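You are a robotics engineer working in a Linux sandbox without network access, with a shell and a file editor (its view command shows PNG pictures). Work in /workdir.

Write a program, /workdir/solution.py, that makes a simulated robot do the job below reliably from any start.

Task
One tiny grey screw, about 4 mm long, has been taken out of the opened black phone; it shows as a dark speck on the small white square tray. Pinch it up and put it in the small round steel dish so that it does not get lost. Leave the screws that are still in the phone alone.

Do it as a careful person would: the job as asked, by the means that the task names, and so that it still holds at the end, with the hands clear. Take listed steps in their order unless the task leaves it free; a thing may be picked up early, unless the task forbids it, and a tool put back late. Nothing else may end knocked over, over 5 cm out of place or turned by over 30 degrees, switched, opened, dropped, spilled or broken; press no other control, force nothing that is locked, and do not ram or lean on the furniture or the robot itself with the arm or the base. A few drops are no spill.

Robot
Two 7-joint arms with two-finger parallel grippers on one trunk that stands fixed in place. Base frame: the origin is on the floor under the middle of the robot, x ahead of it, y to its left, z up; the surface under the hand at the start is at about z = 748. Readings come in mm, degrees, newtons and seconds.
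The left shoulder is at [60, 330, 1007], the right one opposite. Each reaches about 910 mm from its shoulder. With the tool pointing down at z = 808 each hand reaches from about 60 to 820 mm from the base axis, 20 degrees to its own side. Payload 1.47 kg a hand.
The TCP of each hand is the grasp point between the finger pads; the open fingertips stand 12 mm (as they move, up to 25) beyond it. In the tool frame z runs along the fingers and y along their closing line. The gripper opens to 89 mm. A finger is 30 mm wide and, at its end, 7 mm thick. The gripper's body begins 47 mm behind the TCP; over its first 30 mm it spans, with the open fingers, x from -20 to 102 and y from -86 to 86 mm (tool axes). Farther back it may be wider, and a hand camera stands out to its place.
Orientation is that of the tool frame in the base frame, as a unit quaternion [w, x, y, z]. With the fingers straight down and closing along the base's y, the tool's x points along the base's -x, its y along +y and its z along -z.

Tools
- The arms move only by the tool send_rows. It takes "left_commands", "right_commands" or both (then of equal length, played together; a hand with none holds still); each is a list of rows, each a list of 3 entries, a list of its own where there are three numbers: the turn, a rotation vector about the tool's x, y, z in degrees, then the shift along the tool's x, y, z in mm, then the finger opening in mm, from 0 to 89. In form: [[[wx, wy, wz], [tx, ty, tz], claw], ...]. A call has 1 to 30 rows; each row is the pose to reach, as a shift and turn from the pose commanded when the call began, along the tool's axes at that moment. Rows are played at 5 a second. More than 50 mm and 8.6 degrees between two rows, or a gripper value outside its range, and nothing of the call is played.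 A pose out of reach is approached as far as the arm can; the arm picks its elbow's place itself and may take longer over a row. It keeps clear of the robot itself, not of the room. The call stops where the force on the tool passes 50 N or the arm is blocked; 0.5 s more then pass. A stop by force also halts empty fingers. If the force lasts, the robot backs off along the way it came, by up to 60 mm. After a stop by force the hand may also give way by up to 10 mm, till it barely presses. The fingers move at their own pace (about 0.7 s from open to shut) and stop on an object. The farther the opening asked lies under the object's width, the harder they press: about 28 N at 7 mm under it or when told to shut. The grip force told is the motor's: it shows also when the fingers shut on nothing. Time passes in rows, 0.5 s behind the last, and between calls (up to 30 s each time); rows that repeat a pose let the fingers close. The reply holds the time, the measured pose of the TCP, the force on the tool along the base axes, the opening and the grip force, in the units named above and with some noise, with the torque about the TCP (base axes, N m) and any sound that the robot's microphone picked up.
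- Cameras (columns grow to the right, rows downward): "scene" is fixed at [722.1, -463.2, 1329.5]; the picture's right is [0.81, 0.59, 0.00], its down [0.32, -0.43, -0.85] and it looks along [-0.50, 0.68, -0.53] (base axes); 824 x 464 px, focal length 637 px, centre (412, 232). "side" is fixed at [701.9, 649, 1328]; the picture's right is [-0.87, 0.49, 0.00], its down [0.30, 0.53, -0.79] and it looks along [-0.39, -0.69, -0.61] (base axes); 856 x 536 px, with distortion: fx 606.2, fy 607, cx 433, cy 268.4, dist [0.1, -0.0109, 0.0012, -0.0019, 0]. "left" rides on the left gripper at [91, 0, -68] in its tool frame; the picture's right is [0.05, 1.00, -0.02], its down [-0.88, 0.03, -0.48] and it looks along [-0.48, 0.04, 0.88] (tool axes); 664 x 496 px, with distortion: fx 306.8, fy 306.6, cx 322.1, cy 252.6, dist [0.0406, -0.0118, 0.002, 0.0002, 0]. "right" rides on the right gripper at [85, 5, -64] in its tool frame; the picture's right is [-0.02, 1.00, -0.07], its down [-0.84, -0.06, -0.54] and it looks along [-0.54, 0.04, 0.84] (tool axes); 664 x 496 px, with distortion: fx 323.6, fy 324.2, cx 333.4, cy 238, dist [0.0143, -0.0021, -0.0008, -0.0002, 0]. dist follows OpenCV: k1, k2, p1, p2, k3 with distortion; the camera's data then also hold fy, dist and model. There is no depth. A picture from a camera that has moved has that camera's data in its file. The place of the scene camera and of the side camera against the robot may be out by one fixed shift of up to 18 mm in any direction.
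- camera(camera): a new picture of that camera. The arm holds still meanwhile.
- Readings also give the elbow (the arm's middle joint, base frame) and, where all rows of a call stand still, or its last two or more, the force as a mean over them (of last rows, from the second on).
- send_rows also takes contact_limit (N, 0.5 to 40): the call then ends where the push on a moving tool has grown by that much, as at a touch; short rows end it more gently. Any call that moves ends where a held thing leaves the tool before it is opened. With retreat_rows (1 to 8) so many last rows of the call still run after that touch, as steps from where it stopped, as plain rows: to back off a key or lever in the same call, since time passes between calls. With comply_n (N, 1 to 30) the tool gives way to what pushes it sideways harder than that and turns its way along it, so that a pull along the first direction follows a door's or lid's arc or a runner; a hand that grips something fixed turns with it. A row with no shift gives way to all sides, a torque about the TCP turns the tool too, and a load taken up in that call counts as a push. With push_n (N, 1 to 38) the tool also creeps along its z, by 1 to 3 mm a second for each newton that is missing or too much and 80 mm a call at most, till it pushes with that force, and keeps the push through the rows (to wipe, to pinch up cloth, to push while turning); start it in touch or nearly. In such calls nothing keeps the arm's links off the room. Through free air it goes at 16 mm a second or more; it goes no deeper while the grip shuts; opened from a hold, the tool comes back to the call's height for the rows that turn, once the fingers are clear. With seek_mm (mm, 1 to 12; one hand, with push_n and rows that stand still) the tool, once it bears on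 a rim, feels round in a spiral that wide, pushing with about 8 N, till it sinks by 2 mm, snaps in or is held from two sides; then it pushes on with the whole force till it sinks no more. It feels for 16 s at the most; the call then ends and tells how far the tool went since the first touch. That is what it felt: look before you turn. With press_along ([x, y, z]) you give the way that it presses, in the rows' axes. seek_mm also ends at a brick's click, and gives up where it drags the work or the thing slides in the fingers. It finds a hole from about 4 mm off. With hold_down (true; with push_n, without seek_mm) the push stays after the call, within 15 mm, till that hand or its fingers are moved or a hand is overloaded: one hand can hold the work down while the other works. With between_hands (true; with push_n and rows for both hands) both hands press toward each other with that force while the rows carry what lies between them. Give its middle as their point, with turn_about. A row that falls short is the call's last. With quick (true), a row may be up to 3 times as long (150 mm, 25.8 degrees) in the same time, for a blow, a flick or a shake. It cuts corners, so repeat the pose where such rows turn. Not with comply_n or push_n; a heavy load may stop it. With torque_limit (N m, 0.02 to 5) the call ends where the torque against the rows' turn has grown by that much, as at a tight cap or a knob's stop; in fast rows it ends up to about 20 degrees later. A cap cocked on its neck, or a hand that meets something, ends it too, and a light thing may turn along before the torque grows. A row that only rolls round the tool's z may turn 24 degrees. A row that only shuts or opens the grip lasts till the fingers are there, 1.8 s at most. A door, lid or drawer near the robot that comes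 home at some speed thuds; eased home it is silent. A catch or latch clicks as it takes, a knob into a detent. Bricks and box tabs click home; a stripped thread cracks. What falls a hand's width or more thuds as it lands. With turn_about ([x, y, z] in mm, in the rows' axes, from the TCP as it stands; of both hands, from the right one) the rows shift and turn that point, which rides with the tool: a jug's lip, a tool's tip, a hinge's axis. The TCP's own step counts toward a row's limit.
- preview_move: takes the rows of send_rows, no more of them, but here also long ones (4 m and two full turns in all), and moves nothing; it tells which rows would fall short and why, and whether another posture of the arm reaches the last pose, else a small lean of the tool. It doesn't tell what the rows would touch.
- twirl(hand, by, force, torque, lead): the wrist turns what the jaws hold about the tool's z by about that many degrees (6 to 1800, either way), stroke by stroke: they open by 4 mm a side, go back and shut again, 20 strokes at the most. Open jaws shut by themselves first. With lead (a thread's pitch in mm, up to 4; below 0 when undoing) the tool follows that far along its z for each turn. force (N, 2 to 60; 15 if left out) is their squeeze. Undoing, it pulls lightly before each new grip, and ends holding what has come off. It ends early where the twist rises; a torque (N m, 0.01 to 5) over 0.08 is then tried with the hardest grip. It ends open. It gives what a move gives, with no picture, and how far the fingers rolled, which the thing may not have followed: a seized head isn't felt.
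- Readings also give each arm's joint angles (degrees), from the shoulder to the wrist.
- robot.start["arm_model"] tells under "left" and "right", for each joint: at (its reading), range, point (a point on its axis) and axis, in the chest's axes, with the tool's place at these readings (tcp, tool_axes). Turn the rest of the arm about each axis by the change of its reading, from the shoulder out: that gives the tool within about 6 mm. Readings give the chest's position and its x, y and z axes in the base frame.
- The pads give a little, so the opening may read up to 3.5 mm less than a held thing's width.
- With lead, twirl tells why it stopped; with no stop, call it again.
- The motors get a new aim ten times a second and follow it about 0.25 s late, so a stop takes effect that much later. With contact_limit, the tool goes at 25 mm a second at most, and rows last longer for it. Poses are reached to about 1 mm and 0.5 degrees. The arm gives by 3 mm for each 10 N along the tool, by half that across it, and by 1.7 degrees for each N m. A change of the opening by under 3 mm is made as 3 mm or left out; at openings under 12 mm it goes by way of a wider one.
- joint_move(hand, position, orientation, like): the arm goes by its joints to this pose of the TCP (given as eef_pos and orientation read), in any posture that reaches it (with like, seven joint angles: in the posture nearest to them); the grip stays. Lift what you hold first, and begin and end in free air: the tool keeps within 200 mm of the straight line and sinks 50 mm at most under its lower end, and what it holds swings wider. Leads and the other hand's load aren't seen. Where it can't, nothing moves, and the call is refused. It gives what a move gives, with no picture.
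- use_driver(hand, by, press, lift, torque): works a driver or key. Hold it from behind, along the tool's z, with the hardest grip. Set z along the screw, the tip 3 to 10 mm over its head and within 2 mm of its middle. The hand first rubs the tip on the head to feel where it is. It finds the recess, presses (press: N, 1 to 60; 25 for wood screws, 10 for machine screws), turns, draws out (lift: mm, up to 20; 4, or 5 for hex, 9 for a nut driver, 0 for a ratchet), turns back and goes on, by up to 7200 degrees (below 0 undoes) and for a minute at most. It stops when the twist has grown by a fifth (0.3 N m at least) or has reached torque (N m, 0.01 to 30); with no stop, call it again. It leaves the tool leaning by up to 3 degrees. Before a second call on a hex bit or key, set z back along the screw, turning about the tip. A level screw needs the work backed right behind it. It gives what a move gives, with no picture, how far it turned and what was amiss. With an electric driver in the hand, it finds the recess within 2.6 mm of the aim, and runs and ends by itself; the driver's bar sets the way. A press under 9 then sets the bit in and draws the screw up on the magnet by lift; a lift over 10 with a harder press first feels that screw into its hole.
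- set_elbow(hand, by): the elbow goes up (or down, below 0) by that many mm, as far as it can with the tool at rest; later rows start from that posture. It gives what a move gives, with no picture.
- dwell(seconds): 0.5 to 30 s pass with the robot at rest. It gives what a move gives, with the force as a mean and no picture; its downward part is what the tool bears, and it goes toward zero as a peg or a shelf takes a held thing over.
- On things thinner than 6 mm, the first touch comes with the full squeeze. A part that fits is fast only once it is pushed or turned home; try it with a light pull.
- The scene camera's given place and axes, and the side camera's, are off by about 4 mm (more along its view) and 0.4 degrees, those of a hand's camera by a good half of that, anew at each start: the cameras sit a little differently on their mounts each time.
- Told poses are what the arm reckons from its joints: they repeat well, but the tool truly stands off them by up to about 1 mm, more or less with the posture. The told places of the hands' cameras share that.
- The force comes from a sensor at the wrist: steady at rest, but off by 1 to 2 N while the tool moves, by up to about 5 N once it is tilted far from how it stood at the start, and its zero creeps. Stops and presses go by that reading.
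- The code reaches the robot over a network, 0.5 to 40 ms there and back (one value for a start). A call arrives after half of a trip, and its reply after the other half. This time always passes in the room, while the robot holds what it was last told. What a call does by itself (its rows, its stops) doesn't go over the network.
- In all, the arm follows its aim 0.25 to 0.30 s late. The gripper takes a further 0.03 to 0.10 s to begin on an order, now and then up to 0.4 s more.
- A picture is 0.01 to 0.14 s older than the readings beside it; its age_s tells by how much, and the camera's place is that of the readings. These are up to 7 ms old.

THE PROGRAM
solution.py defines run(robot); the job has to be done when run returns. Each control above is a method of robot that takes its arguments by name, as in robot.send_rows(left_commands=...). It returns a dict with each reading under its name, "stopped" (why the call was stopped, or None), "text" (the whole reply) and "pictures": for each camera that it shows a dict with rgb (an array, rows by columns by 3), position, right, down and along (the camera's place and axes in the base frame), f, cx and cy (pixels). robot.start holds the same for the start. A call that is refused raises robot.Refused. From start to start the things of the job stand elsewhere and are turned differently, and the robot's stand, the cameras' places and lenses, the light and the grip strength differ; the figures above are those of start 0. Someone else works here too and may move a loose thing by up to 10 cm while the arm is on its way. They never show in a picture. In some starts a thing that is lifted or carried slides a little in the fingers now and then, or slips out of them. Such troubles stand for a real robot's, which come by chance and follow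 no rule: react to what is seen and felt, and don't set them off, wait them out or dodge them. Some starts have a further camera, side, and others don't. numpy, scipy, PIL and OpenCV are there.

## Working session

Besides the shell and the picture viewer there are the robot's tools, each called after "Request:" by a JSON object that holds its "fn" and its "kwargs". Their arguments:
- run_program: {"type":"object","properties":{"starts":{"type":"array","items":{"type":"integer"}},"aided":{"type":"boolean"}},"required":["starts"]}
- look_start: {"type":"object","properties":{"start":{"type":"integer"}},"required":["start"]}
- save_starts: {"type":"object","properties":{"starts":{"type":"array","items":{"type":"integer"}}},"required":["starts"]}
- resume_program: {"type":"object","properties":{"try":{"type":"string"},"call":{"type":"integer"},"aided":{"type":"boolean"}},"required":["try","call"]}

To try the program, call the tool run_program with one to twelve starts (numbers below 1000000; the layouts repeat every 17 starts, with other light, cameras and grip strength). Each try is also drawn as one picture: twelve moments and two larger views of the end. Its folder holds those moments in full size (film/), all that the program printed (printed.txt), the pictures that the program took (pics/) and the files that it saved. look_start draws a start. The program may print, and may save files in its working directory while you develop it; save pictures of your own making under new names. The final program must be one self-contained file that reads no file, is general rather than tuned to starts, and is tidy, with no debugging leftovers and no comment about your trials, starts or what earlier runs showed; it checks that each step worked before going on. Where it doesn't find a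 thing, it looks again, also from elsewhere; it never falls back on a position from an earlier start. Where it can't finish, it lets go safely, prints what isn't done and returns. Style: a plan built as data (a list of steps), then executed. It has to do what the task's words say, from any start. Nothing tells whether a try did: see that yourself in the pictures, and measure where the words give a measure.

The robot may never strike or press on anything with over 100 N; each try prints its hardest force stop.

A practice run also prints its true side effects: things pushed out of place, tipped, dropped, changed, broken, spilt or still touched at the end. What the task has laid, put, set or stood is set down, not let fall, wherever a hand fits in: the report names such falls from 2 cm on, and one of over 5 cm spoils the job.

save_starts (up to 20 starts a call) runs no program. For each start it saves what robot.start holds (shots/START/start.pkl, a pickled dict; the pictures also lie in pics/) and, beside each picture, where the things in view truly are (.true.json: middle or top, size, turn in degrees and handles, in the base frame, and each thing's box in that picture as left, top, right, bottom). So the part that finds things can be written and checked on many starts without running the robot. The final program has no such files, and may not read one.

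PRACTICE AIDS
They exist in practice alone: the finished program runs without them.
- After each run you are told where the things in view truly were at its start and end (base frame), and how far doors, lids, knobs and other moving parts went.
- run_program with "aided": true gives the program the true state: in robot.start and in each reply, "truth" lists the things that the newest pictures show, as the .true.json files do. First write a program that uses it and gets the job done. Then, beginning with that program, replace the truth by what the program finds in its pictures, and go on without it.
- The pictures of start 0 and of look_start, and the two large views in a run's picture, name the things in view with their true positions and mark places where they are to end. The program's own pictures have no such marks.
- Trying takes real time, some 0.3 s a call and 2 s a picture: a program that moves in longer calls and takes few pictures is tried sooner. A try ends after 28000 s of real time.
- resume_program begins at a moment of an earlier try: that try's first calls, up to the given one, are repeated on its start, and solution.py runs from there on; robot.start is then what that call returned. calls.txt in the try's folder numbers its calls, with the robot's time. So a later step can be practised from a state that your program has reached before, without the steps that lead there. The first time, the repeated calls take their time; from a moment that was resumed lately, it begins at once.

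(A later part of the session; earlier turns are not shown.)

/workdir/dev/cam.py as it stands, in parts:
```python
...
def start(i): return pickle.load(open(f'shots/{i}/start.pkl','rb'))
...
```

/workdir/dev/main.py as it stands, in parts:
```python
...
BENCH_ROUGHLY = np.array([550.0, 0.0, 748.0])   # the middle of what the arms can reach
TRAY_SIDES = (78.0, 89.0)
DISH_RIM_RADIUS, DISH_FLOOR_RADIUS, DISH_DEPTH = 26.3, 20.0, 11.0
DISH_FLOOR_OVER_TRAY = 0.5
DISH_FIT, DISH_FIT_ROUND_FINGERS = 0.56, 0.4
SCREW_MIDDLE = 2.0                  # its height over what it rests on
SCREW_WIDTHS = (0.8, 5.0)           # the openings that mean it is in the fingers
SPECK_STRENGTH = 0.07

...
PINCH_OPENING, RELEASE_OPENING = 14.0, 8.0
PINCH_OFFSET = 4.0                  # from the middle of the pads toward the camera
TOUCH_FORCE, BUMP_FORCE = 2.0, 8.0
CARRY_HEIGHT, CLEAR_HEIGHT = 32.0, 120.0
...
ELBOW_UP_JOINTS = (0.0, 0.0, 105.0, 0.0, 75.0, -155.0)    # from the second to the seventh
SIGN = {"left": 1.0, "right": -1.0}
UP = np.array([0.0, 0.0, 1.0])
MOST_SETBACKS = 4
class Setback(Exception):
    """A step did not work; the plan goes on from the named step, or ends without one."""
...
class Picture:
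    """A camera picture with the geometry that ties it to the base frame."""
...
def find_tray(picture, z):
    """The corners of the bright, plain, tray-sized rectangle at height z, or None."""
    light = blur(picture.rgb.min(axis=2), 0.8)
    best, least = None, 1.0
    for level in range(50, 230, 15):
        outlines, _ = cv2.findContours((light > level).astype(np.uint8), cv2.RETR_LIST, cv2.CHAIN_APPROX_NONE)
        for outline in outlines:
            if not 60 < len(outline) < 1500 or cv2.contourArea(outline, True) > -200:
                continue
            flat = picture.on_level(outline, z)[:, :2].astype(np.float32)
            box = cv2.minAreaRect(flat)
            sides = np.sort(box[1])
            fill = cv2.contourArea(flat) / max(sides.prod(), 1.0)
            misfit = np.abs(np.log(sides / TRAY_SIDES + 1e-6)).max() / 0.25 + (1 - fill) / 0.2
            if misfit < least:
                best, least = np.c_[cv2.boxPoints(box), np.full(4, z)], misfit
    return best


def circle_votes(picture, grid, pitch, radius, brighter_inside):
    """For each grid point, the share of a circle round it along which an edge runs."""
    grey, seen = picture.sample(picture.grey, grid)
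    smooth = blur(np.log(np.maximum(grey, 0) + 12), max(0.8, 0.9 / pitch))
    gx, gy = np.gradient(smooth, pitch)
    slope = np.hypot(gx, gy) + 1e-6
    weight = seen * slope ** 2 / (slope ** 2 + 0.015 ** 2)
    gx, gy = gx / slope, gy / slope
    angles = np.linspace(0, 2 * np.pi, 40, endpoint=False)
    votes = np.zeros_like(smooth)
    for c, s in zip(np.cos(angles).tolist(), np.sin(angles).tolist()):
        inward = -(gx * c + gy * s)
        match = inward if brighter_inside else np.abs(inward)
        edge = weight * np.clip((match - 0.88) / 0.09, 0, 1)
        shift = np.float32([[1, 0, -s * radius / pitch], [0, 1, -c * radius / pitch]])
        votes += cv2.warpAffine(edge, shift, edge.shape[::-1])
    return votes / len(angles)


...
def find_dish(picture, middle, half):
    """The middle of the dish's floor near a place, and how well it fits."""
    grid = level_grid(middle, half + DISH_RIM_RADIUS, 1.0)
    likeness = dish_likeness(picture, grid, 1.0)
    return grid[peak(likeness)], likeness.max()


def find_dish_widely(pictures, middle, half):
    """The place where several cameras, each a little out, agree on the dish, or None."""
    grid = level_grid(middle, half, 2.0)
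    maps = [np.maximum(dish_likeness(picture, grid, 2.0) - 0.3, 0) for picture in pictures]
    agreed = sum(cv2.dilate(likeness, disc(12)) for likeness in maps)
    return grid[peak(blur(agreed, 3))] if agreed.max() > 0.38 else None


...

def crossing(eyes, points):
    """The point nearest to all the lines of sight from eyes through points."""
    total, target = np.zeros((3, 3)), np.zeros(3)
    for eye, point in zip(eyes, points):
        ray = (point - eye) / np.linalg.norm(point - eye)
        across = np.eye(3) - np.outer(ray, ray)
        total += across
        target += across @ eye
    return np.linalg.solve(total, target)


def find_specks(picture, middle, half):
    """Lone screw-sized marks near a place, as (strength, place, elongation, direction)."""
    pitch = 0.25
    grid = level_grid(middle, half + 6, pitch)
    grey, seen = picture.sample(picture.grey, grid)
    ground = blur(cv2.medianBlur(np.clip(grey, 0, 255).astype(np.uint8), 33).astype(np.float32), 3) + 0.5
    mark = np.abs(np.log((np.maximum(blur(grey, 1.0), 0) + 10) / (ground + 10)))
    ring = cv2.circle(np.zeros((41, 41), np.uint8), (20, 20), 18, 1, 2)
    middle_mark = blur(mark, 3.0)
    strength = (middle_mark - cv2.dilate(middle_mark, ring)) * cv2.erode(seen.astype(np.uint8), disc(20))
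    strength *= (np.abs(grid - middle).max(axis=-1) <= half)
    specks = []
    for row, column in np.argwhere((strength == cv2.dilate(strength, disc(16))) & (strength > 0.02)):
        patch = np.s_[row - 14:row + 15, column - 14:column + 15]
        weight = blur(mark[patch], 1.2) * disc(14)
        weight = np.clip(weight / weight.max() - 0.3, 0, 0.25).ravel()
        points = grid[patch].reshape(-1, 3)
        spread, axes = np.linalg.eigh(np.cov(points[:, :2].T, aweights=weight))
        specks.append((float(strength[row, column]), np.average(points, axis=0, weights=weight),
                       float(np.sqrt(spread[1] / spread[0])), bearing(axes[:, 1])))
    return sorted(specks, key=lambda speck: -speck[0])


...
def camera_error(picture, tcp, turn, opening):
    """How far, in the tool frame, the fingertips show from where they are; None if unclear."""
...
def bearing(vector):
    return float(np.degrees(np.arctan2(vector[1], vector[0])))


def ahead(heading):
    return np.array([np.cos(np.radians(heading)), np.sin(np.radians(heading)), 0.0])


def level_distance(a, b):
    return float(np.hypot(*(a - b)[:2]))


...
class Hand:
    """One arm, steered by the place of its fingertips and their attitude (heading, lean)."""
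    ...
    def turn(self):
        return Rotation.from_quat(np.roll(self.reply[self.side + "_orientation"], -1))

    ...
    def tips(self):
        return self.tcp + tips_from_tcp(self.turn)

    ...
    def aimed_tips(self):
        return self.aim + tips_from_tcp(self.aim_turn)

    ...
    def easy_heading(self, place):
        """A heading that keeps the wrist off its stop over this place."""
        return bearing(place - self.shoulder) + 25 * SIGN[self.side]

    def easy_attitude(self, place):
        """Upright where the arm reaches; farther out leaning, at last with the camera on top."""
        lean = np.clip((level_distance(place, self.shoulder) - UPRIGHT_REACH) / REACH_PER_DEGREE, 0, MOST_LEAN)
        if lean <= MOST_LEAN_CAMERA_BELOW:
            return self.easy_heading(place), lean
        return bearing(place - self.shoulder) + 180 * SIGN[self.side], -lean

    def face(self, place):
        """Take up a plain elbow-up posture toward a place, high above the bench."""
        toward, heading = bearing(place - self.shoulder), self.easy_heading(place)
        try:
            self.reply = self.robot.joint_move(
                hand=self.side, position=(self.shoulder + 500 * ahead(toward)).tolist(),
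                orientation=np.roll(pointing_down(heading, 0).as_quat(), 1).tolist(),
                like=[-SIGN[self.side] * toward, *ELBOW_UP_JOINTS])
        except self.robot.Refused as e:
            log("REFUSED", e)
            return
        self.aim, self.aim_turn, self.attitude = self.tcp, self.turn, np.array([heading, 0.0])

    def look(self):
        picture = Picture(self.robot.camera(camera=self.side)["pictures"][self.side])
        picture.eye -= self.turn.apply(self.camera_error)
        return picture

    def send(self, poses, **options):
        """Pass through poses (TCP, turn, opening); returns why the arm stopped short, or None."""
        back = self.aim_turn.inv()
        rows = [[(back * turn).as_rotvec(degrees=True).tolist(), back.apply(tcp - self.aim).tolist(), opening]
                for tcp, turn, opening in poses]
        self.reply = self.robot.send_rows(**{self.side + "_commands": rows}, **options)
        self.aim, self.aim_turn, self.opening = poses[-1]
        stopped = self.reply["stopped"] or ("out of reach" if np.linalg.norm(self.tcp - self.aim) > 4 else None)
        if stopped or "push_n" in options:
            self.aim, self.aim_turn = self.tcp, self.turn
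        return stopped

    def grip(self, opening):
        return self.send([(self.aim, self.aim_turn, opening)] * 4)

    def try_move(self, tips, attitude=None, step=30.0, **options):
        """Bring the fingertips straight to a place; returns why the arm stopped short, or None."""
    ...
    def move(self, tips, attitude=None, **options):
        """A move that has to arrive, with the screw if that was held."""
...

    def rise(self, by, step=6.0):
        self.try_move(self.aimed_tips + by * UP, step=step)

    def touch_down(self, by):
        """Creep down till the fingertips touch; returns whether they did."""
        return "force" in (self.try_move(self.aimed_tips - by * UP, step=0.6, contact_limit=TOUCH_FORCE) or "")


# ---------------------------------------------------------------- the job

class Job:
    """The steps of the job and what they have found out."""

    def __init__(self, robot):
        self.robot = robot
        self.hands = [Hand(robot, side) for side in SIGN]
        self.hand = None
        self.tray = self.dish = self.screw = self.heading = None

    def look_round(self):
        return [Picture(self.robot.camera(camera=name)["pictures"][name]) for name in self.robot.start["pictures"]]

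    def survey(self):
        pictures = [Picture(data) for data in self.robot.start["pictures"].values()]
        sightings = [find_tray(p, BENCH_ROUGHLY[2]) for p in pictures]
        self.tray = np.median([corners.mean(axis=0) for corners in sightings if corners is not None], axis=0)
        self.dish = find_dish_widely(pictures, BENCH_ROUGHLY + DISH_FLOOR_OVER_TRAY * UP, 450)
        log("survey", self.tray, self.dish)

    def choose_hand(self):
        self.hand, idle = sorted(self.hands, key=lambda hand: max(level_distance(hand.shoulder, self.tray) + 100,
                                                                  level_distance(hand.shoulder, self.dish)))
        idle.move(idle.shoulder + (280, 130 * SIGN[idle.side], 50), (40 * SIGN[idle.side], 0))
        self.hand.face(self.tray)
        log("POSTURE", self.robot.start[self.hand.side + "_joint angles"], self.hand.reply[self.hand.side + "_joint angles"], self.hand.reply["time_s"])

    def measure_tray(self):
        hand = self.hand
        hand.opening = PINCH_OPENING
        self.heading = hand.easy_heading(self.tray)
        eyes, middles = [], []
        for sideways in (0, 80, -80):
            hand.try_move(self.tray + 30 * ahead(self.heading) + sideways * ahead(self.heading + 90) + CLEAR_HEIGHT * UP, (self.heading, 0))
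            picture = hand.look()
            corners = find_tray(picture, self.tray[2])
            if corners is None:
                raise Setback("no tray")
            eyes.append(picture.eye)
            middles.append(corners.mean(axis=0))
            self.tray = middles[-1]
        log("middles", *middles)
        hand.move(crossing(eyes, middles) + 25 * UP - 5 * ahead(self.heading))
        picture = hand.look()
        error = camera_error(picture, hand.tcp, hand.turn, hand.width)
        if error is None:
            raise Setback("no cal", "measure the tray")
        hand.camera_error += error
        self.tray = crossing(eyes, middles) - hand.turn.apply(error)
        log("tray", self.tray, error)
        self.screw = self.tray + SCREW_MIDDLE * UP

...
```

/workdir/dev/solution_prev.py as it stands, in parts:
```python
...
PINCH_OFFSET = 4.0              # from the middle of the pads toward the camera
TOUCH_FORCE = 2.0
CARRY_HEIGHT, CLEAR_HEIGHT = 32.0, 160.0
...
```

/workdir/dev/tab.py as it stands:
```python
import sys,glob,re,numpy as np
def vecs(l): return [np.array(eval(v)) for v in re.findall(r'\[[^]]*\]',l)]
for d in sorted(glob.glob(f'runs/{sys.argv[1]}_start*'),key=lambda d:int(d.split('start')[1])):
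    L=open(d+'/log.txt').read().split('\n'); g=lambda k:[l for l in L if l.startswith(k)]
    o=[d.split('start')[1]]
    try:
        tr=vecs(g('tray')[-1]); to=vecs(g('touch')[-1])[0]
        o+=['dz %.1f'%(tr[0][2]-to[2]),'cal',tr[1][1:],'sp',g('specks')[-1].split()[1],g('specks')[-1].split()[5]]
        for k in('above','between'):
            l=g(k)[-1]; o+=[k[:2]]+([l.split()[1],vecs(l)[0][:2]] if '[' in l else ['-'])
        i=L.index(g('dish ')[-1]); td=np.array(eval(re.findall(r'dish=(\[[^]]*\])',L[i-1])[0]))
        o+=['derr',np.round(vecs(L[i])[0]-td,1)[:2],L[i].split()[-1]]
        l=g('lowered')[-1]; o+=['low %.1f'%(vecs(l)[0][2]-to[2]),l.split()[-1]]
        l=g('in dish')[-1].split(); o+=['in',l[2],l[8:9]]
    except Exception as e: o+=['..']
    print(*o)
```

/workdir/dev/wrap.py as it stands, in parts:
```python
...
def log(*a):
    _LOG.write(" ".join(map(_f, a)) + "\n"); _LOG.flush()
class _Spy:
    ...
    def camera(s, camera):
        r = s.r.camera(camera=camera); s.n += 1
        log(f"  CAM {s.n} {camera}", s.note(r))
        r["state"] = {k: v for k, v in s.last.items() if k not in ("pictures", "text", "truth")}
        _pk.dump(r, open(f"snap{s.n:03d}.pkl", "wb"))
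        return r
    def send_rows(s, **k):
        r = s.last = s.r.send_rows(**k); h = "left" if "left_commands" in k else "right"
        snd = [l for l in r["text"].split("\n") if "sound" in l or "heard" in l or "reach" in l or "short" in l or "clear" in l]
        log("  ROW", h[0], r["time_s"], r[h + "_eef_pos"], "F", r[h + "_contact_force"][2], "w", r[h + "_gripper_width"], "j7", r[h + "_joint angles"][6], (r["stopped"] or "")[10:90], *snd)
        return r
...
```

```bash
cd /workdir && python - <<'EOF'
s=open('dev/main.py').read()
a=s.index("# ---------------------------------------------------------------- the job")
s=s[:a]+'''# ---------------------------------------------------------------- the job

class Job:
    """The steps of the job and what they have found out."""

    def __init__(self, robot):
        self.robot = robot
        self.hands = [Hand(robot, side) for side in SIGN]
        self.hand = self.hands[0]
        self.level = BENCH_ROUGHLY[2]
        self.tray = self.dish = self.screw = None

    def look_round(self):
        return [Picture(self.robot.camera(camera=name)["pictures"][name]) for name in self.robot.start["pictures"]]

    def at_height(self, place, height):
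        return np.r_[place[:2], self.level + height]

    def survey(self):
        """Find the tray and the dish roughly; move the hands and look again till both show."""
        for vantage in (None, *VANTAGES):
            if vantage:
                for hand in self.hands:
                    hand.stand_at(vantage)
            pictures = self.look_round()
            self.tray = find_tray_widely(pictures, self.level)
            self.dish = find_dish_widely(pictures, self.at_height(BENCH_ROUGHLY, 0), 450)
            log("survey", self.tray, self.dish)
            if self.tray is not None and self.dish is not None:
                return
        raise Setback("the tray or the dish is not to be seen")

    def choose_hand(self):
        """Take the hand that reaches both best, the tray counting more, and put the other aside."""
        self.hand, idle = sorted(self.hands, key=lambda hand: max(level_distance(hand.shoulder, self.tray) + 100,
                                                                  level_distance(hand.shoulder, self.dish)))
        idle.stand_at(ASIDE)
        self.hand.face(self.tray)

    def measure_tray(self):
        """Place the tray from three sides, then true up the camera on the fingertips before it."""
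        hand = self.hand
        hand.opening = PINCH_OPENING
        heading = hand.easy_heading(self.tray)
        eyes, middles = [], []
        for sideways in (0, 80, -80):
            stand = self.tray + 30 * ahead(heading) + sideways * ahead(heading + 90)
            hand.try_move(self.at_height(stand, CLEAR_HEIGHT), (heading, 0))
            picture = hand.look()
            middle = find_tray(picture, self.level)
            if middle is not None:
                self.tray = middle
                eyes.append(picture.eye)
                middles.append(middle)
        if len(middles) < 2:
            raise Setback("the tray is not where it was seen", Job.survey)
        place, miss = crossing(eyes, middles)
        log("middles", *middles, miss)
        if miss > 3 or abs(place[2] - self.level) > 25:
            raise Setback("the tray has moved", Job.measure_tray)
        hand.move(place + 25 * UP - 5 * ahead(heading), step=15)
        error = camera_error(hand.look(), hand.tcp, hand.turn, hand.width)
        if error is None:
            raise Setback("the fingertips do not show against the tray", Job.measure_tray)
        hand.camera_error += error
        self.tray = place - hand.turn.apply(error)
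        self.level = self.tray[2]
        self.screw = self.at_height(self.tray, SCREW_MIDDLE)
        log("tray", self.tray, error)

    def find_screw(self):
        """Look from close by, again and again, till the screw shows where it showed before."""
        hand = self.hand
        for _ in range(4):
            heading = hand.easy_heading(self.screw)
            hand.try_move(self.screw + 45 * ahead(heading) + 18 * UP, (heading, 0))
            specks = find_specks(hand.look(), self.screw, 26)
            log("specks", *[x for s in specks[:3] for x in s])
            specks = [speck for speck in specks if speck[0] > SPECK_STRENGTH and speck[2] < 2.4]
            if not specks:
                break
            moved, self.screw = level_distance(specks[0][1], self.screw), specks[0][1]
            if moved < 3:
                return
        raise Setback("the screw is not to be seen", Job.measure_tray)

    def pinch(self):
        """Stand the fingertips on the tray on both sides of the screw, shut them and lift."""
        hand = self.hand
        hand.move(self.screw + PINCH_OFFSET * ahead(hand.attitude[0]) + 8 * UP, step=15)
        if not hand.touch_down(18):
            raise Setback("the fingertips did not meet the tray", Job.measure_tray)
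        log("touch", hand.tips)
        specks = find_specks(hand.look(), self.screw, 5)
        log("between", *[x for s in specks[:3] for x in (s[0], hand.turn.inv().apply(s[1] - hand.tips))])
        touched = hand.tips[2]
        hand.grip(0)
        if not hand.holds_screw:
            raise Setback("the pinch missed", Job.measure_tray)
        hand.camera_error += TOWARD_CAMERA * (self.level - touched)
        self.level = touched
        hand.move(hand.aimed_tips + CARRY_HEIGHT * UP, step=6)

    def carry(self):
        """Bring the screw low over the dish; where that has been moved, look for it and follow."""
        hand = self.hand
        stand, detours = self.dish, iter(DETOURS)
        for _ in range(10):
            hand.move(self.at_height(stand, CARRY_HEIGHT), hand.easy_attitude(stand), step=20)
            place, fit = find_dish(hand.look(), self.at_height(self.dish, 0), 120)
            log("dish", place, fit)
            if fit >= DISH_FIT:
                self.dish = place
                if level_distance(place, stand) < 3:
                    return
                stand = place
                continue
            place = find_dish_widely(self.look_round(), self.at_height(self.dish, 0), 170)
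            log("wide", place)
            if place is not None and level_distance(place, self.dish) > 25:
                stand = self.dish = place
            else:
                stand = self.dish + next(detours, 0)
        raise Setback("the dish is not to be seen")

    def lower(self):
        """Feel for the dish's floor, and see that the dish is still round the fingers."""
        hand = self.hand
        hand.move(self.at_height(self.dish, DISH_DEPTH + 8), step=4)
        touched = hand.touch_down(DISH_DEPTH + 14)
        place, fit = find_dish(hand.look(), self.dish, 10)
        log("lowered", touched, hand.tips, place, fit)
        on_floor = touched and hand.tips[2] < self.level + DISH_DEPTH - 2
        if not on_floor or fit < DISH_FIT_ROUND_FINGERS or level_distance(place, hand.tips) > 8:
            hand.move(self.at_height(hand.aimed_tips, CARRY_HEIGHT), step=6)
            raise Setback("the fingertips are not on the dish's floor", Job.carry)

    def let_go(self):
        hand = self.hand
        hand.try_move(hand.aimed_tips + 1.5 * UP)
        hand.grip(RELEASE_OPENING)
        if hand.width < SCREW_WIDTHS[1]:
            raise Setback("the fingers did not open", Job.let_go)
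        hand.move(self.at_height(hand.aimed_tips, CARRY_HEIGHT), step=6)

    def check(self):
        """Look for the screw on the dish's floor, from other sides too if need be."""
        hand = self.hand
        for detour in (0, *DETOURS / 4):
            hand.try_move(self.at_height(self.dish + detour, CARRY_HEIGHT))
            picture = hand.look()
            place, fit = find_dish(picture, self.dish, 120)
            if fit >= DISH_FIT:
                self.dish = place
                specks = find_specks(picture, place, DISH_FLOOR_RADIUS)
                log("in dish", *[x for s in specks[:2] for x in s])
                if any(speck[0] > SPECK_STRENGTH_IN_DISH and level_distance(speck[1], place) < DISH_FLOOR_RADIUS for speck in specks):
                    return
        raise Setback("the screw does not show in the dish")

    def withdraw(self):
        self.hand.rise_to(self.level + CLEAR_HEIGHT)

    def give_up(self):
        """Set the screw back on the tray if it is still held, and take the hand away."""
        hand = self.hand
        if hand.holds_screw:
            hand.rise_to(self.level + CARRY_HEIGHT)
            hand.try_move(self.at_height(self.tray, CARRY_HEIGHT), hand.easy_attitude(self.tray), step=20)
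            hand.touch_down(CARRY_HEIGHT + 6)
            hand.grip(RELEASE_OPENING)
        self.withdraw()


PLAN = [
    ("survey the bench", Job.survey),
    ("choose a hand", Job.choose_hand),
    ("measure the tray", Job.measure_tray),
    ("find the screw", Job.find_screw),
    ("pinch it up", Job.pinch),
    ("carry it over the dish", Job.carry),
    ("lower it into the dish", Job.lower),
    ("let go", Job.let_go),
    ("see that it is in the dish", Job.check),
    ("withdraw", Job.withdraw),
]


def run(robot):
    job = Job(robot)
    names, steps = zip(*PLAN)
    index = setbacks = 0
    while index < len(PLAN):
        try:
            steps[index](job)
            index += 1
        except Setback as setback:
            print(f"{names[index]}: {setback}")
            setbacks += 1
            if setback.resume is None or setbacks > MOST_SETBACKS:
                job.give_up()
                print("Not done:", ", ".join(names[index:-1]))
                return
            index = steps.index(setback.resume)
    print("Done: the screw is in the dish.")
'''
s=s.replace('''    def rise(self, by, step=6.0):
        self.try_move(self.aimed_tips + by * UP, step=step)
''','''    def rise_to(self, z):
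        """Go straight up, unless the fingertips are that high already."""
        if self.aimed_tips[2] < z - 1:
            self.try_move(np.r_[self.aimed_tips[:2], z], step=15)

    def stand_at(self, vantage):
        """Go to a place (forward, outward) from the shoulder, at its height."""
        place = self.shoulder + (vantage[0], vantage[1] * SIGN[self.side], 0)
        self.rise_to(place[2] - 100)
        self.try_move(place, (np.clip(self.easy_heading(place), -40, 40), 0))
''')
s=s.replace('''        toward, heading = bearing(place - self.shoulder), self.easy_heading(place)
''','''        toward, heading = bearing(place - self.shoulder), self.easy_heading(place)
        self.rise_to(self.shoulder[2] - 50)
''')
s=s.replace('''        hand.opening = PINCH_OPENING
        heading = hand.easy_heading(self.tray)''','''        self.withdraw()
        hand.opening = PINCH_OPENING
        heading = hand.easy_heading(self.tray)''')
s=s.replace('''        self.reply = self.robot.send_rows(**{self.side + "_commands": rows}, **options)
''','''        try:
            self.reply = self.robot.send_rows(**{self.side + "_commands": rows}, **options)
        except self.robot.Refused as refusal:
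            return f"refused: {refusal}"
''')
s=s.replace('''"""The corners of the bright, plain''','''"""The middle of the bright, plain''').replace("np.c_[cv2.boxPoints(box), np.full(4, z)], misfit","np.r_[box[0], z], misfit")
s=s.replace('''def circle_votes(''','''def find_tray_widely(pictures, z):
    """The sighting of the tray that agrees best with the others, or None."""
    places = [place for place in (find_tray(picture, z) for picture in pictures) if place is not None]
    return min(places, key=lambda place: sum(level_distance(place, other) for other in places), default=None)


def circle_votes(''')
a=s.index("def crossing"); b=s.index("def find_specks")
s=s[:a]+'''def crossing(eyes, points):
    """The point nearest to the lines of sight from eyes through points, and the widest miss."""
    rays = [(point - eye) / np.linalg.norm(point - eye) for eye, point in zip(eyes, points)]
    acrosses = [np.eye(3) - np.outer(ray, ray) for ray in rays]
    place = np.linalg.solve(sum(acrosses), sum(across @ eye for across, eye in zip(acrosses, eyes)))
    return place, max(np.linalg.norm(across @ (place - eye)) for across, eye in zip(acrosses, eyes))


'''+s[b:]
s=s.replace("DISH_FLOOR_OVER_TRAY = 0.5\n","").replace("SPECK_STRENGTH = 0.07","SPECK_STRENGTH, SPECK_STRENGTH_IN_DISH = 0.06, 0.26").replace("TOUCH_FORCE, BUMP_FORCE = 2.0, 8.0","TOUCH_FORCE = 2.0")
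s=s.replace("26.3, 20.0, 11.0","26.3, 20.0, 11.5")
s=s.replace("SIGN = {","""TOWARD_CAMERA = np.array([0.8, 0.0, -1.0])      # from the fingertips, for each mm of height
ASIDE = (280, 130)                  # forward and outward from the shoulder
VANTAGES = (ASIDE, (450, -130), (280, -150), (480, 0))
DETOURS = np.array([(-80, 0, 0), (40, 0, 0), (-40, 70, 0), (-40, -70, 0)], float)
SIGN = {""")
open('dev/main.py','w').write(s)
t=open('dev/tab.py').read().replace("('above','between')","('between',)").replace("    print(*o)","    print(*o,*[l[6:] for l in g('PRINT') if 'Done:' not in l],*g('REFUSED'))")
t=t.replace("'cal',tr[1][1:],","'miss',g('middles')[-1].split()[-1],").replace("o+=['in',l[2],l[8:9]]","o+=['in',l[2]]")
t=t.replace("    except Exception","        o+=['w',sorted({l.split(' w ')[1][:3] for l in g('  ROW') if float(l.split(' w ')[1].split()[0])<6})]\n    except Exception")
open('dev/tab.py','w').write(t)
EOF
cat dev/main.py dev/wrap.py > solution.py; python -m pyflakes dev/main.py 2>&1 | grep -v "'log'" | head
```

```text
python3.13: No module named pyflakes
```

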